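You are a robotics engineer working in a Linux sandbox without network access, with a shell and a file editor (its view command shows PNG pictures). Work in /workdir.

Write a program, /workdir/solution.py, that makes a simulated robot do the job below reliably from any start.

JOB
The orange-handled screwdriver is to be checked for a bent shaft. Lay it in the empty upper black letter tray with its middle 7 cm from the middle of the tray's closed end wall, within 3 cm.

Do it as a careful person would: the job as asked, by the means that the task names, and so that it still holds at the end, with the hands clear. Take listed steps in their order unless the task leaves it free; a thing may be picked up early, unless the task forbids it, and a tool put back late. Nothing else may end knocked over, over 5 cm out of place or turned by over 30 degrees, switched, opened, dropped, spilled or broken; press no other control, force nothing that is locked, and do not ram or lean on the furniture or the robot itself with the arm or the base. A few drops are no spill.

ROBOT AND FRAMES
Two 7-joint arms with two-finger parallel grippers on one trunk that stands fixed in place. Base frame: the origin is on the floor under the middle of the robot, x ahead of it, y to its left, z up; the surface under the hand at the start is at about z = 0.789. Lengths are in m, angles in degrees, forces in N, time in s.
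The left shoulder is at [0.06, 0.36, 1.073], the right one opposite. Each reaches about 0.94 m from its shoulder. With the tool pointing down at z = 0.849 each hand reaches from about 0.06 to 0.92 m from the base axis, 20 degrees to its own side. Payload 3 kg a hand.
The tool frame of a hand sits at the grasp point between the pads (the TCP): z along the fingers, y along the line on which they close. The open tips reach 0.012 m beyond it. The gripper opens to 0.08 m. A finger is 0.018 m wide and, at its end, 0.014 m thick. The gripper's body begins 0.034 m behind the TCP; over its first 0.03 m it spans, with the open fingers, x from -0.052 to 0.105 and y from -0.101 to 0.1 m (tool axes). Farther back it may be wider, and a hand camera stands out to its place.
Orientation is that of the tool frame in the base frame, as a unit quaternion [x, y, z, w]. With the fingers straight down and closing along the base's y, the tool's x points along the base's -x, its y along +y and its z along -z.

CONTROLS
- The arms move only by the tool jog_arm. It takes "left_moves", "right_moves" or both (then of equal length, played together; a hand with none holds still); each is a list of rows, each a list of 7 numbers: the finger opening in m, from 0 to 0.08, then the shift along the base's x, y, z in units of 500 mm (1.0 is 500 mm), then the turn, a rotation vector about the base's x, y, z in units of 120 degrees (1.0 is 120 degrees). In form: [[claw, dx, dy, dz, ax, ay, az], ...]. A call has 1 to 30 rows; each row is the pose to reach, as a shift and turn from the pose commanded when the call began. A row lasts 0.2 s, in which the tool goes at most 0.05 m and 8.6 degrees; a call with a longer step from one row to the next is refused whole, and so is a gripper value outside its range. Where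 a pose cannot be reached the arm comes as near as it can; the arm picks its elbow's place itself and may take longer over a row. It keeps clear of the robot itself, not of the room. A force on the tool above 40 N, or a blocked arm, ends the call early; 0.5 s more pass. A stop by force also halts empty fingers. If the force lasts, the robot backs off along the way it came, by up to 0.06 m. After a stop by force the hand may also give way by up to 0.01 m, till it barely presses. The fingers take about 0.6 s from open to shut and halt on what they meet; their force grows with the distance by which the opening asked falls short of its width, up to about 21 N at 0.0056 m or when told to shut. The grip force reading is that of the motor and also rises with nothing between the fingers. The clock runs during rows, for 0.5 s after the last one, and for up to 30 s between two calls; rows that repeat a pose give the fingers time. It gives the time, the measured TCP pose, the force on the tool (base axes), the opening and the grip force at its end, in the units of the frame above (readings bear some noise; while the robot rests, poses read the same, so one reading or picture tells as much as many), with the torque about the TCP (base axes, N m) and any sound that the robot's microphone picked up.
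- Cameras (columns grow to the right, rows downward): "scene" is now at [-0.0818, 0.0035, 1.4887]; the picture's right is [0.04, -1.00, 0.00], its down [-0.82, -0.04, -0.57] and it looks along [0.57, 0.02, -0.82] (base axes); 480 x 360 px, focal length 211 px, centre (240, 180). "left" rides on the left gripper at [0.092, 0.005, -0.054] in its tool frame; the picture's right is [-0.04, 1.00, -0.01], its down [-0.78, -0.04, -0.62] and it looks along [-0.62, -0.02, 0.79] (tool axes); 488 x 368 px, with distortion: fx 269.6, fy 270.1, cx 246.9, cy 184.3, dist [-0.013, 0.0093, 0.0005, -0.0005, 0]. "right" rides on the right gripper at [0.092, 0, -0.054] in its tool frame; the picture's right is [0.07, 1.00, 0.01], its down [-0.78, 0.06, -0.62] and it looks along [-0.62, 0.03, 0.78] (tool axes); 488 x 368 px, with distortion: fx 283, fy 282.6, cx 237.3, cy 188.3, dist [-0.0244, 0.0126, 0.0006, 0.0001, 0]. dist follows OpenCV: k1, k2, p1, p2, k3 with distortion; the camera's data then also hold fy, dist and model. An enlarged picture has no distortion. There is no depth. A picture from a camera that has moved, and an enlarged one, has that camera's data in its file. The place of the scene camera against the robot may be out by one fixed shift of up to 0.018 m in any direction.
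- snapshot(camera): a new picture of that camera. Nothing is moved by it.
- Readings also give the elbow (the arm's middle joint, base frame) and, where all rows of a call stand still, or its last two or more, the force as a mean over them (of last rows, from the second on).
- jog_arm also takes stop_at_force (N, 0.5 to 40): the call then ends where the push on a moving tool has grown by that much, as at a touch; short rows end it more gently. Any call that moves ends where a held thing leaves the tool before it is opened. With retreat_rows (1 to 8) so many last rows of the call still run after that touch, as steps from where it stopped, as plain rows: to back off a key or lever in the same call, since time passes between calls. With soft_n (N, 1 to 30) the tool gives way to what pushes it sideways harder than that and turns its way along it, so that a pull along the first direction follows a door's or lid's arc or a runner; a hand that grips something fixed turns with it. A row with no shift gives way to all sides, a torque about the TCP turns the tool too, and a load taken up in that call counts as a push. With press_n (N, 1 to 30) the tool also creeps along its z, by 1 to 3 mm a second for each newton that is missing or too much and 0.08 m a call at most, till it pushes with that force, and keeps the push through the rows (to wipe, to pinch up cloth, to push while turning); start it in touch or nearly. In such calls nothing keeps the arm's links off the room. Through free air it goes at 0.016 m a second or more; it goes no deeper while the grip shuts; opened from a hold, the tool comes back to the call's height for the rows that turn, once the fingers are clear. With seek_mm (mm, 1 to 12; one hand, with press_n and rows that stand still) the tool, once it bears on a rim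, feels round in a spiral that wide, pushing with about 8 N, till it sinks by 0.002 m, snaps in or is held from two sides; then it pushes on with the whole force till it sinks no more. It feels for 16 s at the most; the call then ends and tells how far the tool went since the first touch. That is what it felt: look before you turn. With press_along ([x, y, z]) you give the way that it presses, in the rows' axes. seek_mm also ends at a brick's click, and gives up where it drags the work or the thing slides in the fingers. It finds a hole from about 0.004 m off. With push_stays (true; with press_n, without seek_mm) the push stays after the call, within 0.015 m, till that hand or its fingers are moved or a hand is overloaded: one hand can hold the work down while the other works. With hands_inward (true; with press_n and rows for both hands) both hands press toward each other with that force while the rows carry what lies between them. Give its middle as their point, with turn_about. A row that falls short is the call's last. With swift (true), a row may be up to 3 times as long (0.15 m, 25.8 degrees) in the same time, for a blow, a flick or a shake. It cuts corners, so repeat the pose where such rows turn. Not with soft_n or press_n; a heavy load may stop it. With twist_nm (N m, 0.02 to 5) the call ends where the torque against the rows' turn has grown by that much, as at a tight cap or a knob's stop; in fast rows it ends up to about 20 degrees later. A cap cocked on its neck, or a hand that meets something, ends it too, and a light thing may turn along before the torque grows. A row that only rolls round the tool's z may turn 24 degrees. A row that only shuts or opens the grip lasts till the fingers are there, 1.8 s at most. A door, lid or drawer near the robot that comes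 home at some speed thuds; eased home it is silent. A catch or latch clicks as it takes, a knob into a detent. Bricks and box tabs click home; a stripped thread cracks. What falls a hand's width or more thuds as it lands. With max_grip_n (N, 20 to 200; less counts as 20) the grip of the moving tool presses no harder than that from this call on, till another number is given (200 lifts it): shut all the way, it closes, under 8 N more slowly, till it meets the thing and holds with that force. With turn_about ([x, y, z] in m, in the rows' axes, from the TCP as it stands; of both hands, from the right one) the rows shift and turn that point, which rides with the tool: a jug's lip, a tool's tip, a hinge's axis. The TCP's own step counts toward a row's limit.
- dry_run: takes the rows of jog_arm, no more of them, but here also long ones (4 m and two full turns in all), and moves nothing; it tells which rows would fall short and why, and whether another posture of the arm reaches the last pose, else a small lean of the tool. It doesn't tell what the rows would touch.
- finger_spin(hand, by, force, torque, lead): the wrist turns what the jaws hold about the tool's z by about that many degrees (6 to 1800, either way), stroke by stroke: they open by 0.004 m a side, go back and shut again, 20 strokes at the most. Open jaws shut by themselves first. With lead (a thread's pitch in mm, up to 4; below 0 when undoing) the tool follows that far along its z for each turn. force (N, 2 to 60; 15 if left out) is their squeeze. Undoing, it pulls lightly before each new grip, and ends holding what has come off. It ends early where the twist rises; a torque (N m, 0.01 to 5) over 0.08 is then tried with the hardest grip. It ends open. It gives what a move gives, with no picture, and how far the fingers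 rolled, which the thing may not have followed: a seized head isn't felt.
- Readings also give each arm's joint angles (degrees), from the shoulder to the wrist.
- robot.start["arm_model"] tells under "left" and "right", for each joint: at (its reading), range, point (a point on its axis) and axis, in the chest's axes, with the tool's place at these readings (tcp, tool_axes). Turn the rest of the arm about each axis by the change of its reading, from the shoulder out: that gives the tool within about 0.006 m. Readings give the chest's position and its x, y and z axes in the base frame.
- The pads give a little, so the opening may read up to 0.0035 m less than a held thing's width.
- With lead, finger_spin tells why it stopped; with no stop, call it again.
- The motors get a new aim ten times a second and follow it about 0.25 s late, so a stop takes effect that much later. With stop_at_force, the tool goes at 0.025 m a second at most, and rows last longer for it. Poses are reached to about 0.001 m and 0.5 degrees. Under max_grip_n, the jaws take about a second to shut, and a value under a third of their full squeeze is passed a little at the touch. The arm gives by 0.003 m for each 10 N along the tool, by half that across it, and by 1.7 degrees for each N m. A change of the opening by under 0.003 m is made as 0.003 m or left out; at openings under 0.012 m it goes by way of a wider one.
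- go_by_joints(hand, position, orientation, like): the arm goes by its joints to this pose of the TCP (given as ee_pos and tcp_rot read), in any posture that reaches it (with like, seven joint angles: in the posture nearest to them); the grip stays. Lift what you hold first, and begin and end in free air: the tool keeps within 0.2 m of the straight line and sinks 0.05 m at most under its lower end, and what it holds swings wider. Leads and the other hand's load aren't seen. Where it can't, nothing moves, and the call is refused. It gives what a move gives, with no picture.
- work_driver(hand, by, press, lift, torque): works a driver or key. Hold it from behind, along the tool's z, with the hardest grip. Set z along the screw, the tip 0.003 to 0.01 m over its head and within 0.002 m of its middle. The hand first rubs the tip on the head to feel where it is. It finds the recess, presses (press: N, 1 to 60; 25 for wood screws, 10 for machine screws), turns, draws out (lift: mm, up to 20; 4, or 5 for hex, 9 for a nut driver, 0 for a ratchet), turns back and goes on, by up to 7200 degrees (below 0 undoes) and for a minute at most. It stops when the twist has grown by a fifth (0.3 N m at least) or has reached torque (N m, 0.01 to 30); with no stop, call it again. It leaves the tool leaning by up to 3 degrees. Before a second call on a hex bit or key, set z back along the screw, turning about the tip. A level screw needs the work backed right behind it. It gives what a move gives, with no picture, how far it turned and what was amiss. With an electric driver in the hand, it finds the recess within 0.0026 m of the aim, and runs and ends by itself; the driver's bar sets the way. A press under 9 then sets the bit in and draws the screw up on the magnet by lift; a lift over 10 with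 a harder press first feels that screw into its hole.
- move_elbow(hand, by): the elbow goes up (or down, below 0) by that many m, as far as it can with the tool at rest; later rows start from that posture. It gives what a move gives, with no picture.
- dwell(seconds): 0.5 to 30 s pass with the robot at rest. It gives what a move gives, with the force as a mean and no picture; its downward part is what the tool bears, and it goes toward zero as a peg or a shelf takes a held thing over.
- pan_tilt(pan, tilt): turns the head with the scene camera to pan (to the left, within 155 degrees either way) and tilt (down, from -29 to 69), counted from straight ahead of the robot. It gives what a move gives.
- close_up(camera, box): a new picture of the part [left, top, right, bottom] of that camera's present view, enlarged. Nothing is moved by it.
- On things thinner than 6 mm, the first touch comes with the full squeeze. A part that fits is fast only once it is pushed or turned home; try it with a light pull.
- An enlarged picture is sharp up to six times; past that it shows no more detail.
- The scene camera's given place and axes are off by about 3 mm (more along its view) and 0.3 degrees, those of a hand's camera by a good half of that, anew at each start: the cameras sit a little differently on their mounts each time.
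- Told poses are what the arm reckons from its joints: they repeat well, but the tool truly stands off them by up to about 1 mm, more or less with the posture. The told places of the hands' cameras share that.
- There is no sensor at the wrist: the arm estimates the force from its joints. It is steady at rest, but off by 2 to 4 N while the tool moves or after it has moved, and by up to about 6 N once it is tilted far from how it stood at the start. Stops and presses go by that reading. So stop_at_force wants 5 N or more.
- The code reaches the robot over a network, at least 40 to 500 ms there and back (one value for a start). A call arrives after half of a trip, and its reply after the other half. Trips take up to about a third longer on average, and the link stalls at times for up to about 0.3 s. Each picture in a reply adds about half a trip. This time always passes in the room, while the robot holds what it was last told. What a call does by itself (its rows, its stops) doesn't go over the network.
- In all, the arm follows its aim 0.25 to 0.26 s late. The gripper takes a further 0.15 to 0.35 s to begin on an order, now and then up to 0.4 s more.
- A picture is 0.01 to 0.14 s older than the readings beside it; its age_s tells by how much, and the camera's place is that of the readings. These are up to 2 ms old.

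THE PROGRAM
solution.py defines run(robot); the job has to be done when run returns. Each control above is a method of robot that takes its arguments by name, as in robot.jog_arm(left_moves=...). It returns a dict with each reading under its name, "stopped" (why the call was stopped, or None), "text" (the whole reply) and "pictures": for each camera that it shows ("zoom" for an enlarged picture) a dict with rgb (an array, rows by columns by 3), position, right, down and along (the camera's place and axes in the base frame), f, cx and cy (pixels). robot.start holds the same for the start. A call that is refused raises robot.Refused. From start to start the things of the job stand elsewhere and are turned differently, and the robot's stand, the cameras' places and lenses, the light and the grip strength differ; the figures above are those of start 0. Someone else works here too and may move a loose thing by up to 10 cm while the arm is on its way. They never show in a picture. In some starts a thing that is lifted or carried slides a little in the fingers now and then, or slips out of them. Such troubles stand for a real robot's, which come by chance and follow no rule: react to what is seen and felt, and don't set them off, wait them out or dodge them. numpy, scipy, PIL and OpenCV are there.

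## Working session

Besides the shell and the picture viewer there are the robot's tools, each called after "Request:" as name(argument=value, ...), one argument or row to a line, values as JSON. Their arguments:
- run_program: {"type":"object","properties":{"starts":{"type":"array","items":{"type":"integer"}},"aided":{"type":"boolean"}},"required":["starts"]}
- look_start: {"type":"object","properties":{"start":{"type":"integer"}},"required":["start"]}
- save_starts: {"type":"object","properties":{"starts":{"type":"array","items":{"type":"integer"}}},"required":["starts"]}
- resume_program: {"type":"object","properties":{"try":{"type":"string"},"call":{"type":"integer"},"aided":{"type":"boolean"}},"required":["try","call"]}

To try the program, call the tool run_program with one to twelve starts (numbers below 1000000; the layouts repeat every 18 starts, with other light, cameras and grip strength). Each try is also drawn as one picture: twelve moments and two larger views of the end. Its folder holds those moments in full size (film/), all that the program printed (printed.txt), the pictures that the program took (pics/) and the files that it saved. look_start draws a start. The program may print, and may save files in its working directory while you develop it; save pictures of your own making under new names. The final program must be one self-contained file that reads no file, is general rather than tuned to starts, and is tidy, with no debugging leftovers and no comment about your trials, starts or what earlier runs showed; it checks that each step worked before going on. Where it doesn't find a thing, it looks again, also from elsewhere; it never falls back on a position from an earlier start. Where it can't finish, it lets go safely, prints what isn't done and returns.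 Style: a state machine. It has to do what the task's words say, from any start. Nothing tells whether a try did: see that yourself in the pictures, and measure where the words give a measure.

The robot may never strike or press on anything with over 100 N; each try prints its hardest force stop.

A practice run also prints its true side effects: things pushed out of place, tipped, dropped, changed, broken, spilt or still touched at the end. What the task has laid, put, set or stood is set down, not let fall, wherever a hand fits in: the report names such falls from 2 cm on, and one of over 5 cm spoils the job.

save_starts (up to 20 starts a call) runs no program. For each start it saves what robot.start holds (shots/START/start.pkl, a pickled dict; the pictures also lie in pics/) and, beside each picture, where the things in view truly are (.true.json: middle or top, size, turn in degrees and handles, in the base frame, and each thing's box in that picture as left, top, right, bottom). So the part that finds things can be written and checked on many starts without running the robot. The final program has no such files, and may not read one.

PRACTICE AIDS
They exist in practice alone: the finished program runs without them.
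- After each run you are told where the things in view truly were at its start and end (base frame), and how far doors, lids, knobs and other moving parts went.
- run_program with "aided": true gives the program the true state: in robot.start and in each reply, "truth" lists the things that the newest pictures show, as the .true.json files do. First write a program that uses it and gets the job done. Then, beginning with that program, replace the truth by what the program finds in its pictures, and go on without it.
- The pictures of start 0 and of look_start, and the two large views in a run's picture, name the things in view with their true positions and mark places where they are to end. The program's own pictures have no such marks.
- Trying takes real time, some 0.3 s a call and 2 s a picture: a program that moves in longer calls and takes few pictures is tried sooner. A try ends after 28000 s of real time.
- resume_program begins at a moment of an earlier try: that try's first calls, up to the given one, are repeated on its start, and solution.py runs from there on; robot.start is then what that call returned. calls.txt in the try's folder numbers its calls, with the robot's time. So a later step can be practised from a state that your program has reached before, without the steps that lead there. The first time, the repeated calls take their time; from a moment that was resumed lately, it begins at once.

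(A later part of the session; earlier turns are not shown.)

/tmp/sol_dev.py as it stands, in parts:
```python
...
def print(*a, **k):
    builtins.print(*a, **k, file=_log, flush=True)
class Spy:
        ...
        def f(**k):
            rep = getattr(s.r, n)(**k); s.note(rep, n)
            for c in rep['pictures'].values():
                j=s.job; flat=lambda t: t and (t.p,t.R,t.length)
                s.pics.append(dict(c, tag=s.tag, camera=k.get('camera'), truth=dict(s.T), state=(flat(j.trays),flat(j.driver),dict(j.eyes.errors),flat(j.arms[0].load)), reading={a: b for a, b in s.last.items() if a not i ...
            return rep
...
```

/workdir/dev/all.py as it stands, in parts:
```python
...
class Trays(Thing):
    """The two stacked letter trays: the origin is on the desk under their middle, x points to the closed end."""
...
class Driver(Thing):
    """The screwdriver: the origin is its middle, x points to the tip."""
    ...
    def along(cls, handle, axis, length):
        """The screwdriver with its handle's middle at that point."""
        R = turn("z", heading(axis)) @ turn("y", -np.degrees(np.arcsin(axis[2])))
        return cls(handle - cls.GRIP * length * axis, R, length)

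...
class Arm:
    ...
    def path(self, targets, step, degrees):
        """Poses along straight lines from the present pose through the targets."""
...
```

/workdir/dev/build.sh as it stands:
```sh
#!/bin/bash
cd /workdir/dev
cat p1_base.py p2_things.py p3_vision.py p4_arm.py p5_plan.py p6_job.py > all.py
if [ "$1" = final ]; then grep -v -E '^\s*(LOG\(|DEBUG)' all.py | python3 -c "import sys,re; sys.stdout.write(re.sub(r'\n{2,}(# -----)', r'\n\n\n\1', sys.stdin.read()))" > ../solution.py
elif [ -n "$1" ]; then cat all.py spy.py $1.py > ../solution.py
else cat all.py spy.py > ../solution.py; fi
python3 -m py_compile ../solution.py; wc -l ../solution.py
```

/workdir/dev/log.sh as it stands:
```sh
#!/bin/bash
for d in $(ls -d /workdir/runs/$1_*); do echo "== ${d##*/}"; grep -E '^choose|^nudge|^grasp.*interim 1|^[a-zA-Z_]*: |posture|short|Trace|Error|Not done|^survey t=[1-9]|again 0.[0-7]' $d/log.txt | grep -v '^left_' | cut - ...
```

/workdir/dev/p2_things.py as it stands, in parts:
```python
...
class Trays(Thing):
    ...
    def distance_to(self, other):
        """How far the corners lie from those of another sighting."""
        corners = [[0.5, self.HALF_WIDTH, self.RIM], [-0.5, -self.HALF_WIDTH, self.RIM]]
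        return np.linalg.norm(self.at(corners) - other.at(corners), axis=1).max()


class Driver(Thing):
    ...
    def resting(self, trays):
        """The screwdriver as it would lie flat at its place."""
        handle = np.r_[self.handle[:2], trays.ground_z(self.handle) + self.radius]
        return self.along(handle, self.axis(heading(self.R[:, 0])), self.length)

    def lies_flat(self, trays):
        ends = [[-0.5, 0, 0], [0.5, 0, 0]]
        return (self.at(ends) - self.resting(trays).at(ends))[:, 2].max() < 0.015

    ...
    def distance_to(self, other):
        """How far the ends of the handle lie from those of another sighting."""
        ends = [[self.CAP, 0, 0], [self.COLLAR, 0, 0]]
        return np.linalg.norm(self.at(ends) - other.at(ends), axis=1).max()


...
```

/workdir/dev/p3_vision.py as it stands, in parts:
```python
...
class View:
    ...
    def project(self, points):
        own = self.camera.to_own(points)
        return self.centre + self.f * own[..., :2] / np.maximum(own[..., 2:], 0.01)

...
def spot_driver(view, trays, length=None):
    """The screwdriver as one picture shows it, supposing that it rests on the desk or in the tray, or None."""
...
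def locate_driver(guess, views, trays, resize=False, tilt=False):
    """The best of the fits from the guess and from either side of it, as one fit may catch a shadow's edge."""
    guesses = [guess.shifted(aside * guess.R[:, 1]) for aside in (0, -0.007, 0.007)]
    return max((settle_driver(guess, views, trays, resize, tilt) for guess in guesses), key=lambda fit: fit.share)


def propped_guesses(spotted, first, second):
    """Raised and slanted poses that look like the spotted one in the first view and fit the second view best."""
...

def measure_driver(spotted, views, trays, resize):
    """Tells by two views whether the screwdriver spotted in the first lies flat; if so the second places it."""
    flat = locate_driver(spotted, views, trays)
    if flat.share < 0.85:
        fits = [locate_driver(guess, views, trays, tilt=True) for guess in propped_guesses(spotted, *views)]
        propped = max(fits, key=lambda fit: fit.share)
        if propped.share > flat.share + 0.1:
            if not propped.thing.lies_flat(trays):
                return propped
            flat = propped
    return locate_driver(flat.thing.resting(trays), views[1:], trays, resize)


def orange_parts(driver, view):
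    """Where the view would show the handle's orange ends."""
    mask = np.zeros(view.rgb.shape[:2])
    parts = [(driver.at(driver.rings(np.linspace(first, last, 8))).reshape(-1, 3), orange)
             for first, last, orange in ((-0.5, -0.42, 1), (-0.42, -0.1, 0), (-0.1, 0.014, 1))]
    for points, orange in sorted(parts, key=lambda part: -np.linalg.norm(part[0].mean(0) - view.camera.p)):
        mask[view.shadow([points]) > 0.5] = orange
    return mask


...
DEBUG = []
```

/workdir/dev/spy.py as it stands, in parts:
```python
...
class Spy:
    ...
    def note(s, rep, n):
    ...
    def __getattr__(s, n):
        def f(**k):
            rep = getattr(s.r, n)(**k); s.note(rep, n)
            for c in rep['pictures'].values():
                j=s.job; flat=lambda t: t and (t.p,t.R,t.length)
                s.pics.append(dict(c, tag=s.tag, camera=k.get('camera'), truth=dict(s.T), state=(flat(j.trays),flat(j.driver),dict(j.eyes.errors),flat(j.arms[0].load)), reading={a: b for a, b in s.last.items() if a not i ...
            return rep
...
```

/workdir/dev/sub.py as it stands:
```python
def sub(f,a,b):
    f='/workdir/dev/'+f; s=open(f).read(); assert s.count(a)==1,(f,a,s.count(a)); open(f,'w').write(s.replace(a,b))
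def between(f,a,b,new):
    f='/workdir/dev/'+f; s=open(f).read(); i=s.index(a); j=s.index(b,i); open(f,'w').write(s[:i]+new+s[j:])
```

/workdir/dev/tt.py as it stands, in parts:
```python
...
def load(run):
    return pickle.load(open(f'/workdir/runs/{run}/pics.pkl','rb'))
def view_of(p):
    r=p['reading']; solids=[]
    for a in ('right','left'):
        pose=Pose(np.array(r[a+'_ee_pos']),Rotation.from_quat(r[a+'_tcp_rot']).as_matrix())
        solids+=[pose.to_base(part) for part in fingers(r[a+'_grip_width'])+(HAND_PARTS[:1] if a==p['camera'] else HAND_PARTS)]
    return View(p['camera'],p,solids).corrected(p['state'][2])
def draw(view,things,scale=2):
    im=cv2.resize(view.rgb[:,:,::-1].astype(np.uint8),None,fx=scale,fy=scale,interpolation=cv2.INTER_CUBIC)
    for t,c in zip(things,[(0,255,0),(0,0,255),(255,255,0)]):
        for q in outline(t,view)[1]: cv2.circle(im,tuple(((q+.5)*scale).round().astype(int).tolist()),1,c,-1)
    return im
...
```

Request:
run_program(
  starts=[2001,2002,2003,2004,2005,2006,2007,2008,2009,2010,2011,2012],
  aided=true,
)

```text
start 2001: the program ran to its end; ended at 110 s after 55 calls; force stops 0; side effects: none; picture: runs/017_start2001/film.png
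truly, at the start (base frame, m): cross screwdriver middle [0.547, -0.117, 0.809], turned 12.0 degrees; upper letter tray inside top [0.646, 0.063, 0.859], turned -2.0 degrees; upper letter tray middle [0.646, 0.063, 0.887], turned -2.0 degrees; lower letter tray middle [0.646, 0.063, 0.825], turned -2.0 degrees; order form middle [0.646, 0.063, 0.797], its own corners [[0.796, -0.052, 0.797], [0.804, 0.166, 0.798], [0.496, 0.177, 0.798], [0.488, -0.041, 0.797]], 100% lying open; HDMI cable box middle [0.916, 0.064, 0.929], turned 61.0 degrees; HDMI cable box middle [0.942, 0.05, 0.929], turned 61.0 degrees; keyboard middle [0.614, -0.559, 0.807], turned -94.0 degrees; cable display middle [0.976, 0.028, 0.949], turned 61.0 degrees
truly, at the end (base frame, m): cross screwdriver middle [0.738, 0.064, 0.874], turned -54.0 degrees; upper letter tray inside top [0.646, 0.063, 0.859], turned -2.0 degrees; upper letter tray middle [0.646, 0.063, 0.887], turned -2.0 degrees

start 2002: the program ran to its end; ended at 85 s after 44 calls; force stops 0; side effects: none; picture: runs/017_start2002/film.png
truly, at the start (base frame, m): cross screwdriver middle [0.558, -0.113, 0.755], turned 19.0 degrees; upper letter tray inside top [0.612, 0.183, 0.802], turned 6.0 degrees; upper letter tray middle [0.612, 0.183, 0.828], turned 6.0 degrees; lower letter tray middle [0.612, 0.183, 0.77], turned 6.0 degrees; order form middle [0.612, 0.183, 0.744], its own corners [[0.766, 0.097, 0.744], [0.744, 0.3, 0.744], [0.458, 0.27, 0.744], [0.479, 0.067, 0.744]], 100% lying open; HDMI cable box middle [0.834, 0.18, 0.867], turned 99.0 degrees; keyboard middle [0.641, -0.38, 0.753], turned -101.0 degrees; HDMI cable box middle [0.862, 0.185, 0.867], turned 99.0 degrees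; HDMI cable box middle [0.889, 0.189, 0.867], turned 99.0 degrees; cable display middle [0.898, 0.188, 0.886], turned 99.0 degrees; HDMI cable box middle [0.917, 0.193, 0.867], turned 99.0 degrees; HDMI cable box middle [0.945, 0.198, 0.867], turned 99.0 degrees
truly, at the end (base frame, m): cross screwdriver middle [0.698, 0.191, 0.816], turned 70.0 degrees; upper letter tray inside top [0.612, 0.183, 0.802], turned 6.0 degrees; upper letter tray middle [0.612, 0.183, 0.828], turned 6.0 degrees

start 2003: the program ran to its end; ended at 189 s after 107 calls; force stops 0; side effects: none; picture: runs/017_start2003/film.png
truly, at the start (base frame, m): cross screwdriver middle [0.537, -0.197, 0.736], turned 16.0 degrees; upper letter tray inside top [0.612, 0.116, 0.783], turned 0.0 degrees; keyboard middle [0.606, -0.46, 0.735], turned -92.0 degrees; upper letter tray middle [0.612, 0.116, 0.809], turned 0.0 degrees; lower letter tray middle [0.612, 0.116, 0.751], turned 0.0 degrees; order form middle [0.612, 0.116, 0.726], its own corners [[0.755, 0.017, 0.726], [0.753, 0.218, 0.726], [0.468, 0.216, 0.726], [0.47, 0.014, 0.726]], 100% lying open; HDMI cable box middle [0.877, 0.141, 0.847], turned 79.0 degrees; payment leaflet middle [0.884, -0.304, 0.723], its own corners [[1.043, -0.378, 0.723], [1.006, -0.179, 0.723], [0.725, -0.231, 0.723], [0.762, -0.429, 0.723]], 100% lying open
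truly, at the end (base frame, m): cross screwdriver middle [0.688, 0.111, 0.797], turned -56.0 degrees; upper letter tray inside top [0.612, 0.116, 0.783], turned 0.0 degrees; upper letter tray middle [0.612, 0.116, 0.809], turned 0.0 degrees

start 2004: the program ran to its end; ended at 155 s after 104 calls; force stops 0; side effects: none; picture: runs/017_start2004/film.png
truly, at the start (base frame, m): cross screwdriver middle [0.779, -0.095, 0.809], turned -12.0 degrees; upper letter tray inside top [0.678, 0.139, 0.86], turned -1.0 degrees; upper letter tray middle [0.678, 0.139, 0.888], turned -1.0 degrees; lower letter tray middle [0.678, 0.139, 0.826], turned -1.0 degrees; order form middle [0.678, 0.139, 0.798], its own corners [[0.831, 0.028, 0.798], [0.833, 0.245, 0.798], [0.526, 0.249, 0.798], [0.523, 0.032, 0.798]], 100% lying open; keyboard middle [0.66, -0.482, 0.808], turned -93.0 degrees; HDMI cable box middle [0.982, 0.131, 0.929], turned 78.0 degrees
truly, at the end (base frame, m): cross screwdriver middle [0.773, 0.14, 0.874], turned 64.0 degrees; upper letter tray inside top [0.678, 0.139, 0.86], turned -1.0 degrees; upper letter tray middle [0.678, 0.139, 0.888], turned -1.0 degrees

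start 2005: the program ran to its end; ended at 87 s after 44 calls; force stops 0; side effects: none; picture: runs/017_start2005/film.png
truly, at the start (base frame, m): cross screwdriver middle [0.678, -0.193, 0.72], turned 5.0 degrees; upper letter tray inside top [0.646, 0.059, 0.764], turned -3.0 degrees; upper letter tray middle [0.646, 0.059, 0.79], turned -3.0 degrees; keyboard middle [0.625, -0.465, 0.717], turned -96.0 degrees; lower letter tray middle [0.646, 0.059, 0.733], turned -3.0 degrees; order form middle [0.646, 0.059, 0.708], its own corners [[0.779, -0.048, 0.708], [0.791, 0.149, 0.708], [0.512, 0.165, 0.709], [0.501, -0.032, 0.708]], 100% lying open; payment leaflet middle [0.885, -0.37, 0.705], its own corners [[1.035, -0.451, 0.705], [1.012, -0.255, 0.705], [0.735, -0.288, 0.705], [0.758, -0.484, 0.705]], 100% lying open; HDMI cable box middle [0.871, 0.052, 0.827], turned 88.0 degrees
truly, at the end (base frame, m): cross screwdriver middle [0.722, 0.061, 0.78], turned 62.0 degrees; upper letter tray inside top [0.646, 0.059, 0.764], turned -3.0 degrees; upper letter tray middle [0.646, 0.059, 0.79], turned -3.0 degrees

start 2006: the program ran to its end; ended at 93 s after 41 calls; force stops 0; side effects: none; picture: runs/017_start2006/film.png
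truly, at the start (base frame, m): cross screwdriver middle [0.558, -0.196, 0.754], turned -23.0 degrees; upper letter tray inside top [0.593, 0.057, 0.799], turned -6.0 degrees; upper letter tray middle [0.593, 0.057, 0.825], turned -6.0 degrees; lower letter tray middle [0.593, 0.057, 0.767], turned -6.0 degrees; order form middle [0.593, 0.057, 0.741], its own corners [[0.726, -0.061, 0.741], [0.749, 0.143, 0.741], [0.461, 0.175, 0.741], [0.438, -0.029, 0.741]], 100% lying open; HDMI cable box middle [0.838, 0.035, 0.864], turned 84.0 degrees; prepaid card middle [0.753, -0.151, 0.738], turned 80.0 degrees; keyboard middle [0.543, -0.517, 0.75], turned -95.0 degrees; cable display middle [0.875, 0.028, 0.884], turned 84.0 degrees; HDMI cable box middle [0.866, 0.032, 0.864], turned 84.0 degrees; HDMI cable box middle [0.894, 0.028, 0.864], turned 84.0 degrees; payment leaflet middle [0.817, -0.4, 0.738], its own corners [[0.968, -0.493, 0.738], [0.955, -0.288, 0.738], [0.666, -0.307, 0.738], [0.679, -0.511, 0.738]], 100% lying open; HDMI cable box middle [0.923, 0.025, 0.864], turned 84.0 degrees; HDMI cable box middle [0.951, 0.022, 0.864], turned 84.0 degrees
truly, at the end (base frame, m): cross screwdriver middle [0.675, 0.049, 0.815], turned 50.0 degrees; upper letter tray inside top [0.593, 0.057, 0.799], turned -6.0 degrees; upper letter tray middle [0.593, 0.057, 0.825], turned -6.0 degrees

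start 2007: the program ran to its end; ended at 156 s after 70 calls; force stops 0; side effects: none; picture: runs/017_start2007/film.png
truly, at the start (base frame, m): cross screwdriver middle [0.557, -0.153, 0.719], turned 18.0 degrees; upper letter tray inside top [0.619, 0.122, 0.762], turned 1.0 degrees; upper letter tray middle [0.619, 0.122, 0.787], turned 1.0 degrees; lower letter tray middle [0.619, 0.122, 0.732], turned 1.0 degrees; order form middle [0.619, 0.122, 0.707], its own corners [[0.758, 0.029, 0.707], [0.753, 0.222, 0.708], [0.48, 0.216, 0.708], [0.484, 0.022, 0.707]], 100% lying open; HDMI cable box middle [0.855, 0.129, 0.824], turned 77.0 degrees; HDMI cable box middle [0.881, 0.122, 0.824], turned 77.0 degrees; keyboard middle [0.614, -0.459, 0.716], turned -75.0 degrees; HDMI cable box middle [0.907, 0.116, 0.824], turned 77.0 degrees; cable display middle [0.915, 0.112, 0.842], turned 77.0 degrees; HDMI cable box middle [0.933, 0.11, 0.824], turned 77.0 degrees; HDMI cable box middle [0.959, 0.104, 0.824], turned 77.0 degrees; payment leaflet middle [0.886, -0.277, 0.705], its own corners [[1.039, -0.345, 0.705], [1.001, -0.155, 0.705], [0.733, -0.209, 0.705], [0.771, -0.398, 0.705]], 100% lying open; prepaid card middle [0.795, -0.036, 0.705], turned 40.0 degrees; HDMI cable box middle [0.985, 0.097, 0.824], turned 77.0 degrees; top-up card middle [0.937, -0.031, 0.705], turned 82.0 degrees
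truly, at the end (base frame, m): cross screwdriver middle [0.7, 0.121, 0.777], turned 56.0 degrees; upper letter tray inside top [0.619, 0.122, 0.762], turned 1.0 degrees; upper letter tray middle [0.619, 0.122, 0.787], turned 1.0 degrees

start 2008: the program ran to its end; ended at 178 s after 84 calls; force stops 0; side effects: none; picture: runs/017_start2008/film.png
truly, at the start (base frame, m): cross screwdriver middle [0.623, -0.201, 0.73], turned 0.0 degrees; upper letter tray inside top [0.637, 0.048, 0.773], turned -3.0 degrees; upper letter tray middle [0.637, 0.048, 0.798], turned -3.0 degrees; lower letter tray middle [0.637, 0.048, 0.742], turned -3.0 degrees; order form middle [0.637, 0.048, 0.717], its own corners [[0.771, -0.056, 0.717], [0.78, 0.14, 0.718], [0.503, 0.152, 0.718], [0.494, -0.044, 0.717]], 100% lying open; keyboard middle [0.587, -0.518, 0.726], turned -82.0 degrees; HDMI cable box middle [0.859, 0.035, 0.836], turned 87.0 degrees; HDMI cable box middle [0.886, 0.033, 0.836], turned 87.0 degrees; cable display middle [0.922, 0.029, 0.855], turned 87.0 degrees
truly, at the end (base frame, m): cross screwdriver middle [0.717, 0.046, 0.781], turned 59.0 degrees; upper letter tray inside top [0.637, 0.048, 0.773], turned -3.0 degrees; upper letter tray middle [0.637, 0.048, 0.798], turned -3.0 degrees

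start 2009: the program ran to its end; ended at 321 s after 144 calls; force stops 0; side effects: none; picture: runs/017_start2009/film.png
truly, at the start (base frame, m): cross screwdriver middle [0.652, -0.175, 0.724], turned 17.0 degrees; upper letter tray inside top [0.677, 0.073, 0.767], turned -2.0 degrees; upper letter tray middle [0.677, 0.073, 0.792], turned -2.0 degrees; lower letter tray middle [0.677, 0.073, 0.736], turned -2.0 degrees; order form middle [0.677, 0.073, 0.712], its own corners [[0.811, -0.03, 0.712], [0.818, 0.165, 0.712], [0.542, 0.176, 0.712], [0.535, -0.019, 0.711]], 100% lying open; keyboard middle [0.629, -0.462, 0.721], turned -96.0 degrees; HDMI cable box middle [0.941, 0.062, 0.829], turned 91.0 degrees; cable display middle [0.977, 0.06, 0.848], turned 91.0 degrees
truly, at the end (base frame, m): cross screwdriver middle [0.75, 0.072, 0.782], turned 53.0 degrees; upper letter tray inside top [0.677, 0.073, 0.767], turned -2.0 degrees; upper letter tray middle [0.677, 0.073, 0.792], turned -2.0 degrees

start 2010: the program ran to its end; ended at 84 s after 44 calls; force stops 0; side effects: none; picture: runs/017_start2010/film.png
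truly, at the start (base frame, m): cross screwdriver middle [0.605, -0.086, 0.709], turned 9.0 degrees; upper letter tray inside top [0.613, 0.116, 0.754], turned 1.0 degrees; upper letter tray middle [0.613, 0.116, 0.778], turned 1.0 degrees; lower letter tray middle [0.613, 0.116, 0.723], turned 1.0 degrees; order form middle [0.613, 0.116, 0.699], its own corners [[0.751, 0.021, 0.699], [0.749, 0.214, 0.699], [0.476, 0.212, 0.699], [0.477, 0.018, 0.698]], 100% lying open; HDMI cable box middle [0.863, 0.138, 0.815], turned 68.0 degrees; keyboard middle [0.593, -0.408, 0.708], turned -73.0 degrees; HDMI cable box middle [0.888, 0.128, 0.815], turned 68.0 degrees; cable display middle [0.92, 0.113, 0.834], turned 68.0 degrees; HDMI cable box middle [0.913, 0.118, 0.815], turned 68.0 degrees; HDMI cable box middle [0.938, 0.109, 0.815], turned 68.0 degrees; HDMI cable box middle [0.963, 0.099, 0.815], turned 68.0 degrees; prepaid card middle [0.824, -0.068, 0.696], turned 15.0 degrees
truly, at the end (base frame, m): cross screwdriver middle [0.694, 0.119, 0.767], turned 65.0 degrees; upper letter tray inside top [0.614, 0.117, 0.754], turned 1.0 degrees; upper letter tray middle [0.614, 0.117, 0.778], turned 1.0 degrees

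start 2011: the program ran to its end; ended at 91 s after 44 calls; force stops 0; side effects: none; picture: runs/017_start2011/film.png
truly, at the start (base frame, m): cross screwdriver middle [0.688, -0.13, 0.818], turned 2.0 degrees; upper letter tray inside top [0.585, 0.162, 0.867], turned 7.0 degrees; upper letter tray middle [0.585, 0.162, 0.896], turned 7.0 degrees; lower letter tray middle [0.585, 0.162, 0.832], turned 7.0 degrees; order form middle [0.585, 0.162, 0.804], its own corners [[0.754, 0.071, 0.804], [0.727, 0.291, 0.805], [0.416, 0.253, 0.805], [0.443, 0.033, 0.804]], 100% lying open; HDMI cable box middle [0.867, 0.173, 0.938], turned 107.0 degrees; prepaid card middle [0.838, -0.032, 0.801], turned 53.0 degrees; keyboard middle [0.651, -0.468, 0.815], turned -85.0 degrees; HDMI cable box middle [0.896, 0.182, 0.938], turned 107.0 degrees; HDMI cable box middle [0.925, 0.191, 0.938], turned 107.0 degrees; payment leaflet middle [0.934, -0.264, 0.801], its own corners [[1.116, -0.324, 0.801], [1.052, -0.112, 0.801], [0.752, -0.203, 0.801], [0.817, -0.415, 0.801]], 100% lying open; cable display middle [0.935, 0.192, 0.959], turned 107.0 degrees; HDMI cable box middle [0.954, 0.2, 0.938], turned 107.0 degrees; HDMI cable box middle [0.983, 0.209, 0.938], turned 107.0 degrees
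truly, at the end (base frame, m): cross screwdriver middle [0.673, 0.171, 0.884], turned 67.0 degrees; upper letter tray inside top [0.585, 0.162, 0.867], turned 7.0 degrees; upper letter tray middle [0.585, 0.162, 0.896], turned 7.0 degrees

start 2012: the program ran to its end; ended at 101 s after 45 calls; force stops 0; side effects: none; picture: runs/017_start2012/film.png
truly, at the start (base frame, m): cross screwdriver middle [0.798, -0.224, 0.799], turned -15.0 degrees; upper letter tray inside top [0.617, 0.062, 0.848], turned -5.0 degrees; upper letter tray middle [0.617, 0.062, 0.876], turned -5.0 degrees; lower letter tray middle [0.617, 0.062, 0.814], turned -5.0 degrees; order form middle [0.617, 0.062, 0.786], its own corners [[0.761, -0.061, 0.786], [0.78, 0.157, 0.786], [0.472, 0.184, 0.787], [0.453, -0.033, 0.786]], 100% lying open; HDMI cable box middle [0.885, 0.035, 0.918], turned 95.0 degrees; HDMI cable box middle [0.915, 0.037, 0.918], turned 95.0 degrees; keyboard middle [0.551, -0.56, 0.796], turned -97.0 degrees; HDMI cable box middle [0.945, 0.04, 0.918], turned 95.0 degrees; cable display middle [0.954, 0.038, 0.939], turned 95.0 degrees; HDMI cable box middle [0.975, 0.042, 0.918], turned 95.0 degrees; payment leaflet middle [0.867, -0.42, 0.783], its own corners [[1.03, -0.516, 0.783], [1.011, -0.298, 0.783], [0.703, -0.325, 0.783], [0.722, -0.543, 0.783]], 100% lying open; HDMI cable box middle [1.005, 0.044, 0.918], turned 95.0 degrees; HDMI cable box middle [1.035, 0.047, 0.918], turned 95.0 degrees
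truly, at the end (base frame, m): cross screwdriver middle [0.696, 0.057, 0.865], turned 55.0 degrees; upper letter tray inside top [0.617, 0.062, 0.848], turned -5.0 degrees; upper letter tray middle [0.617, 0.062, 0.876], turned -5.0 degrees
```

```bash
cd /workdir; cat > dev/odd.sh <<'EOF'
#!/bin/bash
for d in /workdir/runs/$1_*; do awk -v n=${d##*start} '/^[a-z_]+ t=/{s=$1} /STOP/{if(s!="survey"&&s!="set_down"&&$0!~/left the tool/)print n,s,substr($0,1,90)} /upper lette|keyboard/{if($2>20)print n,s,$0} /  slide/{if($2>5||$2<-5||$4<0.8)print n,$0} /^  dz/{if($2>0.003||$2<-0.003)print n,$0} /share 0.[0-7]/{print n,$0} /trays [a-z]* 0.[0-7]/{print n,$0}' $d/log.txt; done
EOF
chmod +x dev/odd.sh; dev/odd.sh 017; dev/log.sh 017 100 20 | sed 's/drverr.* at /at /' | grep -v '^Done' | awk '/^==/{if(n>2)printf "%s",b; b="";n=0} {b=b $0 "\n"; n++} END{if(n>2)printf "%s",b}'
```

```text
2001   driver share 0.79 L 0.194 -> 0.194
2003 nudge     STOP 78.1 stopped in row 12 (right hand): force [-3.5, 2.7, 4.9] 0.0129
2006   slide -4 mm 0.61 (0: 0.51)
2006   dz 0.0148
2007   driver share 0.73 L 0.195 -> 0.195
2009 nudge     STOP 114.8 stopped in row 9 (right hand): force [1.0, -1.0, -0.4] 0.0133
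2009 nudge     STOP 153.4 stopped in row 12 (right hand): force [1.4, -1.6, 2.6] 0.0133
2009 nudge     STOP 247.3 stopped in row 13 (right hand): force [1.0, -1.2, 2.9] 0.0129
== 017_start2001
choose t=36 p=7 at [-0.142 -0.197  0.015] yaw 12
nudge t=36 p=7 right press 0 op 0.058 lean 30 go [-0.002 -0.072 -0.003]
  again 0.38 d 0.0150
nudge: the screwdriver is no longer where it was
choose t=58 p=11 at [-0.136 -0.255  0.015] yaw 9
== 017_start2003
choose t=34 p=7 at [-0.124 -0.324  0.014] yaw 16
carry: the screwdriver slipped out of the fingers
choose t=61 p=12 at [-0.026 -0.159  0.014] yaw -21
nudge t=61 p=12 right press 8 op 0.013 lean 40 go [ 0.    -0.03   0.001]
choose t=91 p=16 at [-0.021 -0.192  0.014] yaw 13
nudge t=91 p=16 right press 0 op 0.055 lean 25 go [ 0.    -0.061 -0.003]
choose t=119 p=20 at [-0.02  -0.245  0.014] yaw 11
carry: the screwdriver slipped out of the fingers
choose t=144 p=25 at [-0.025 -0.243  0.014] yaw 11
== 017_start2004
choose t=35 p=7 at [ 0.054 -0.223  0.015] yaw -12
nudge t=35 p=7 right press 0 op 0.059 lean 0 go [-0.008 -0.037 -0.   ]
  again 0.31 d 0.0071
nudge: the screwdriver is no longer where it was
choose t=54 p=11 at [-0.038 -0.209  0.015] yaw -12
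nudge t=54 p=11 right press 0 op 0.059 lean 10 go [-0.013 -0.057 -0.001]
choose t=80 p=15 at [-0.046 -0.259  0.015] yaw -10
nudge t=80 p=15 right press 0 op 0.059 lean 0 go [0.    0.031 0.   ]
choose t=110 p=19 at [-0.044 -0.235  0.015] yaw -10
== 017_start2006
choose t=41 p=7 at [-0.066 -0.241  0.03 ] yaw -24
  again 0.79 d 0.0055
== 017_start2007
choose t=43 p=7 at [-0.12  -0.289  0.015] yaw 17
  again 0.05 d 0.0060
grasp: the screwdriver is no longer where it was
choose t=65 p=11 at [-0.068 -0.344  0.015] yaw 13
nudge t=65 p=11 right press 0 op 0.059 lean 0 go [-0.01   0.043  0.   ]
choose t=100 p=15 at [-0.076 -0.307  0.015] yaw 13
== 017_start2008
choose t=41 p=7 at [-0.057 -0.252  0.015] yaw -1
  again 0.00 d 0.0000
grasp: the screwdriver is no longer where it was
choose t=62 p=11 at [-0.08  -0.167  0.015] yaw 1
nudge t=62 p=11 right press 0 op 0.061 lean 30 go [-0.004 -0.074 -0.003]
choose t=95 p=15 at [-0.078 -0.238  0.016] yaw 3
carry: the screwdriver slipped out of the fingers
choose t=125 p=20 at [-0.054 -0.289  0.016] yaw 14
== 017_start2009
choose t=43 p=7 at [-0.065 -0.264  0.015] yaw 17
carry: the screwdriver slipped out of the fingers
choose t=71 p=12 at [-0.072 -0.129  0.015] yaw -10
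nudge t=71 p=12 right press 8 op 0.013 lean 40 go [-0.001 -0.014 -0.001]
  again 0.57 d 0.0032
nudge: the screwdriver is no longer where it was
choose t=97 p=16 at [-0.072 -0.129  0.015] yaw -10
nudge t=97 p=16 right press 8 op 0.013 lean 40 go [-0.001 -0.014 -0.001]
  again 0.59 d 0.0027
  posture [-130.6   31.9  142.4  142.2   -3.    50.6  -42.5] -> [44.4, -30.0, -33.1, 142.1, 1.1, 50.
choose t=135 p=20 at [-0.074 -0.139  0.015] yaw -8
nudge t=135 p=20 right press 8 op 0.013 lean 40 go [-0.001 -0.032  0.001]
  short [-0.008 -0.    -0.012] clock: 157.6
choose t=169 p=24 at [-0.071 -0.181  0.015] yaw 11
nudge t=169 p=24 right press 0 op 0.059 lean 30 go [-0.003 -0.072 -0.003]
choose t=202 p=28 at [-0.07  -0.244  0.015] yaw 9
carry: the screwdriver slipped out of the fingers
choose t=230 p=33 at [-0.05  -0.301  0.015] yaw 20
nudge t=230 p=33 right press 8 op 0.013 lean 30 go [-0.011  0.031  0.001]
  again 0.73 d 0.0021
```

```bash
cd /workdir; sed -n '/^find/,/^find t=[6-9]/p' runs/017_start2006/log.txt | cut -c1-140; sed -n '/^choose t=80/,/^carry/p' runs/017_start2004/log.txt | cut -c1-140; awk '{print $4}' runs/017_start2004/calls.txt | uniq -c | grep dry | tr '\n' ' '; cat > /tmp/v.py <<'EOF'
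exec(open('/workdir/dev/tt.py').read().split("if __name__")[0])
P=load('017_start2006'); tr=Trays(*P[6]['state'][0]); T=P[6]['truth']['cross screwdriver']
v=[view_of(P[5]),view_of(P[6])]; s=spot_driver(v[0],tr); print(s.length,T['size'], P[6]['state'][2])
flat=locate_driver(s,v,tr); f=measure_driver(s,v,tr,True); g=locate_driver(s,v[1:],tr,True)
for x in (flat,f,g): print('%.2f'%x.share,((x.thing.p-T['centre'])*1000).round(1),x.thing.dip,x.thing.length)
ims=[]
for w in v:
    im=draw(w,[flat.thing,f.thing],3); c=(w.project(s.p)*3).astype(int); c=np.maximum(c,300); ims.append(im[c[1]-300:c[1]+300,c[0]-250:c[0]+250])
cv2.imwrite('/workdir/dev/a.png',np.hstack(ims))
EOF
python3 /tmp/v.py
```

```text
find t=29 p=4 trayerr [-1.3 -1.6  1.6] -0.3 L0
  driver share 0.85 L 0.217 -> 0.217
choose t=41 p=7 drverr [-7.  -2.8  5. ] -0.6 L2 dip 10 at [-0.066 -0.241  0.03 ] yaw -24
grasp t=41 p=7 right rev 0 pitch 5 roll 0 op 0.061 interim 0
  again 0.79 d 0.0055
  width 0.0304 of 0.0350
  gripped
carry t=58 p=9
    T 61.5 jog_arm cross screw [0.558, -0.196, 0.89] -23.0 0 [[-61, -1, 9], [-3, 1, 20]] 0.0304
    T 65.8 jog_arm cross screw [0.674, 0.05, 0.897] 48.0 10 [[-61, -1, 9], [-3, 0, 20]] 0.0302
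  slide -4 mm 0.61 (0: 0.51)
  trays left 0.90 0.0005 far 0.91
set_down t=66 p=11
    T 71.6 jog_arm cross screw [0.673, 0.05, 0.819] 49.0 10 [[-61, -1, 12], [-2, 0, 20]] 0.0301
    STOP 71.6 stopped in row 17 (right hand): force [0.9, 0.1, 0.4] 0.0301
  dz 0.0148
    T 74.8 jog_arm cross screw [0.675, 0.049, 0.815] 50.0 0 [[-63, -3, 17], [-3, -3, 22]] 0.0472
find t=76 p=11 trayerr [-1.3 -1.6  1.6] -0.3 L0
choose t=80 p=15 drverr [ 0.2  0.5 -3. ] 1.0 L1 dip 3 at [-0.046 -0.259  0.015] yaw -10
nudge t=80 p=15 right press 0 op 0.059 lean 0 go [0.    0.031 0.   ]
  again 0.97 d 0.0005
  touch dz 0.0004
    T 97.3 jog_arm cross screw [0.681, -0.104, 0.809] -10.0 0 [[21, 45, 5], [30, -8, 5]] 0.0589
find t=99 p=16 trayerr [-0.5  0.1 -0.6] 0.4 L0
  trays scene 1.00 0.0003 far 1.00
  driver share 0.94 L 0.196 -> 0.196
choose t=110 p=19 drverr [-0.4 -0.5 -3. ] -0.6 L1 dip 3 at [-0.044 -0.235  0.015] yaw -10
grasp t=110 p=19 right rev 0 pitch 0 roll 8 op 0.058 interim 0
  again 0.92 d 0.0017
  width 0.0319 of 0.0316
  gripped
carry t=124 p=21
      1 dry_run       1 dry_run      13 dry_run       9 dry_run 0.21737738911254512 [0.215, 0.036, 0.032] {'scene': array([ 0.00191033,  0.00734715,  0.00267632, -0.00217456,  0.00510926,
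       -0.00208886]), 'right': array([-0.0003506 ,  0.00132326,  0.00031024, -0.0017888 , -0.00039634,
       -0.00035747]), 'left': array([-0.00086103,  0.00032887, -0.00019216,  0.00057156, -0.00093167,
       -0.00011388])}
0.75 [-2.7 -4.  -2.2] 3.4938023720733566 0.21737738911254512
0.85 [-7.  -2.8  5. ] 9.654287497503187 0.21737738911254512
0.99 [-3.5  1.  -2. ] 3.49220779789457 0.21632656107617954
```

View /workdir/dev/a.png

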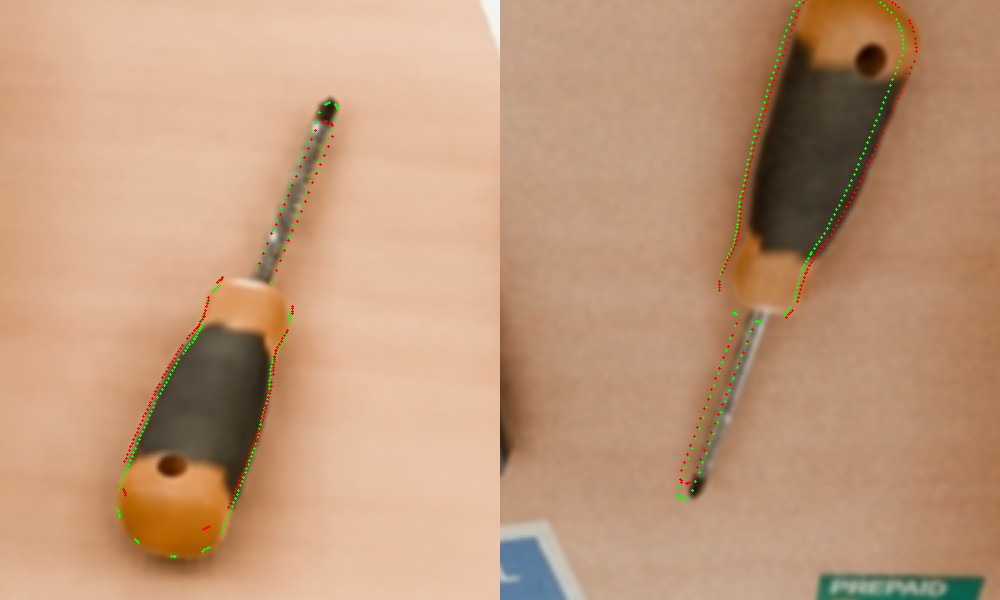

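```bash
cd /workdir/dev; cat > /tmp/e.py <<'EOF'
import sys; sys.path.insert(0,'/workdir/dev')
from sub import *
between('p3_vision.py','def measure_driver(spotted','def orange_parts','''def measure_driver(spotted, views, trays, resize):
    """Tells by two views whether the screwdriver spotted in the first lies flat; if so the second places it."""
    flat = locate_driver(spotted, views[1:], trays, resize)
    if flat.share > 0.85 and flat.thing.distance_to(spotted) < 0.01:
        return flat
    fits = [locate_driver(guess, views, trays, tilt=True) for guess in propped_guesses(spotted, *views)]
    free = max(fits, key=lambda fit: fit.share)
    if not free.thing.lies_flat(trays) and free.share > max(0.65, flat.share - 0.05):
        return free
    return max(flat, locate_driver(free.thing.resting(trays), views[1:], trays, resize), key=lambda fit: fit.share)


''')
sub('p2_things.py','[:, 2].max() < 0.015','[:, 2].max() < 0.025')
sub('spy.py',"            rep = getattr(s.r, n)(**k); s.note(rep, n)\n","            rep = getattr(s.r, n)(**k); s.note(rep, n)\n            if n=='dry_run' and 'fall short' in rep['text']: print('    DRY', len(list(k.values())[0]), rep['text'][:150].replace(' hand would fall short',''))\n")
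EOF
python3 /tmp/e.py; ./build.sh; cat > tm.py <<'EOF'
exec(open('/workdir/dev/tt.py').read().split("if __name__")[0])
import glob,multiprocessing as mp
def one(run):
    out=[]; P=load(run)
    for i,(p,q) in enumerate(zip(P,P[1:])):
        if p['tag']==q['tag']=='find' and p['camera']=='scene' and q['camera']!='scene':
            v=view_of(p); tr=Trays(*p['state'][0]); L=p['state'][1] and p['state'][1][2]; T=q['truth']['cross screwdriver']
            s=spot_driver(v,tr,L)
            if not s: out.append((run,i,0,99,0,0,0)); continue
            f=measure_driver(s,[v,view_of(q)],tr,not L)
            out.append((run,i,round(float(f.share),2),round(float(np.linalg.norm((f.thing.handle-T['handles'][0])[:2])*1000),1),round(f.thing.dip),round(float(f.thing.distance_to(s))*1000),round(float(f.thing.length-T['size'][0])*1000)))
    return out
runs=[r.split('/')[-2] for r in sorted(glob.glob('/workdir/runs/%s*/pics.pkl'%sys.argv[1]))]
R=sum(mp.Pool(2).map(one,runs),[])
print(len(R)); print('low share',sorted(R,key=lambda r:r[2])[:6]); print('err',sorted(R,key=lambda r:-r[3])[:6]); print('propped',[r for r in R if r[4]!=3]); print('dist',sorted([r[5] for r in R])[-14:],'len',sorted(set(r[6] for r in R)))
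EOF
python3 tm.py '01[34567]'
```

```text
1393 ../solution.py
145
low share [('015_start25', 22, 0, 99, 0, 0, 0), ('015_start31', 22, 0.72, 1.6, 3, 2, -1), ('017_start2007', 20, 0.73, 2.3, 3, 5, -2), ('015_start41', 17, 0.8, 3.5, 3, 4, -5), ('017_start2011', 12, 0.8, 2.1, 3, 2, 1), ('017_start2001', 16, 0.82, 2.4, 3, 2, -2)]
err [('015_start25', 22, 0, 99, 0, 0, 0), ('017_start2005', 12, 0.89, 5.5, 3, 5, -12), ('015_start40', 19, 0.97, 4.8, 3, 2, -2), ('016_start53', 18, 0.96, 4.8, 3, 4, 0), ('013_start52', 5, 0.97, 4.6, 3, 2, 2), ('015_start41', 5, 0.97, 4.4, 3, 5, -4)]
propped [('015_start25', 11, 0.98, 2.4, 27, 204, -3), ('015_start25', 13, 0.96, 2.3, 28, 203, -3), ('015_start25', 15, 0.94, 2.2, 28, 205, -3), ('015_start25', 17, 0.97, 2.8, 27, 203, -3), ('015_start25', 22, 0, 99, 0, 0, 0)]
dist [6, 6, 6, 6, 7, 7, 7, 8, 11, 12, 203, 203, 204, 205] len [-12, -5, -4, -3, -2, -1, 0, 1, 2, 3, 4]
```

Request:
run_program(
  starts=[2004],
  aided=true,
)

```text
start 2004: the program ran to its end; ended at 128 s after 78 calls; force stops 0; side effects: none; picture: runs/018_start2004/film.png
truly, at the start (base frame, m): cross screwdriver middle [0.779, -0.095, 0.809], turned -12.0 degrees; upper letter tray inside top [0.678, 0.139, 0.86], turned -1.0 degrees; upper letter tray middle [0.678, 0.139, 0.888], turned -1.0 degrees; lower letter tray middle [0.678, 0.139, 0.826], turned -1.0 degrees; order form middle [0.678, 0.139, 0.798], its own corners [[0.831, 0.028, 0.798], [0.833, 0.245, 0.798], [0.526, 0.249, 0.798], [0.523, 0.032, 0.798]], 100% lying open; keyboard middle [0.66, -0.482, 0.808], turned -93.0 degrees; HDMI cable box middle [0.982, 0.131, 0.929], turned 78.0 degrees
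truly, at the end (base frame, m): cross screwdriver middle [0.77, 0.136, 0.872], turned 69.0 degrees; upper letter tray inside top [0.679, 0.139, 0.86], turned -1.0 degrees; upper letter tray middle [0.679, 0.139, 0.888], turned -1.0 degrees
```

```bash
cd /workdir; grep -E 'DRY|^choose|^grasp|^nudge' runs/018_start2004/log.txt | cut -c1-170
```

```text
choose t=34 p=7 drverr [ 1.6 -0.5 -4.9] -0.6 L3 dip 3 at [ 0.055 -0.223  0.013] yaw -13
nudge t=34 p=7 right press 0 op 0.059 lean 0 go [-0.008 -0.037 -0.   ]
choose t=60 p=11 drverr [ 0.7  0.8 -3.4] 1.0 L3 dip 3 at [ 0.05  -0.252  0.014] yaw -10
    DRY 8 right: row 6, 7, 8 (row 6: joint 7 at its end (1 is at the shoulder); short by 0.01 m and 31.0 degrees; another posture of the a
    DRY 9 right: row 7, 8, 9 (row 7: joint 7 at its end (1 is at the shoulder); short by 0.01 m and 29.0 degrees; another posture of the a
grasp t=60 p=11 right rev 0 pitch 0 roll 0 op 0.058 interim 0
choose t=84 p=16 drverr [-0.1 -4.1 -1.3] -3.6 L3 dip 3 at [ 0.055 -0.232  0.014] yaw -14
    DRY 8 right: row 6, 7, 8 (row 6: joint 7 at its end (1 is at the shoulder); short by 0.009 m and 34.0 degrees; another posture of the 
    DRY 8 right: row 6, 7, 8 (row 6: joint 7 at its end (1 is at the shoulder); short by 0.009 m and 32.0 degrees; another posture of the 
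grasp t=84 p=16 right rev 0 pitch 0 roll 8 op 0.058 interim 0
```

```bash
cd /workdir; grep -h 'driver share' runs/017_start2005/log.txt; cat > /tmp/v.py <<'EOF'
exec(open('/workdir/dev/tt.py').read().split("if __name__")[0])
ims=[]
for run in ('017_start2005','015_start41'):
    P=load(run); tr=Trays(*P[6]['state'][0]); T=P[6]['truth']['cross screwdriver']
    v=[view_of(P[5]),view_of(P[6])]; s=spot_driver(v[0],tr); print(s.length,T['size'],[(d[0],d[1],round(d[2].length,3)) for d in DEBUG][:5])
    f=measure_driver(s,v,tr,True); print(f.share,f.thing.length)
    for k in (.92,.96,1,1.04,1.08):
        g=Driver.along(f.thing.handle,f.thing.R[:,0],f.thing.length*k).resting(tr)
        print(k,*['%.2f %.3f'%(x.share,x.thing.length) for x in (locate_driver(g,v[1:],tr,True),locate_driver(g,v[:1],tr,True))])
    for w,t in zip(v,(s,f.thing)):
        im=draw(w,[t],2.5); c=(w.project(s.p)*2.5).astype(int); c=np.maximum(c,300); ims.append(im[c[1]-300:c[1]+250,c[0]-150:c[0]+150])
cv2.imwrite('/workdir/dev/a.png',np.hstack(ims))
EOF
python3 /tmp/v.py | sed 's/np.float64//g'; python3 -V
```

```text
  driver share 0.98 L 0.203 -> 0.194
  driver share 0.83 L 0.194 -> 0.194
0.20341431184329803 [0.206, 0.034, 0.031] [((0.42), (0.96), (0.203)), ((0.42), (0.95), (0.203)), ((0.42), (0.96), (0.203)), ((0.42), (0.95), (0.203)), ((0.42), (0.95), (0.203))]
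0.9886363636363636 0.20125530633898928
0.92 0.99 0.202 0.95 0.203
0.96 0.99 0.201 0.95 0.203
1 0.99 0.201 0.96 0.203
1.04 0.99 0.201 0.96 0.203
1.08 0.99 0.200 0.95 0.203
0.18543534989094765 [0.185, 0.031, 0.028] [((0.4), (0.96), (0.186)), ((0.52), (0.68), (0.189)), ((0.52), (0.71), (0.189)), ((0.46), (0.46), (0.219)), ((0.46), (0.87), (0.191))]
0.9662921348314607 0.1807435678071472
0.92 0.99 0.180 0.97 0.157
0.96 0.98 0.180 0.97 0.157
1 0.97 0.180 0.97 0.186
1.04 0.97 0.179 0.98 0.158
1.08 0.95 0.180 0.96 0.186
Python 3.13.15
```

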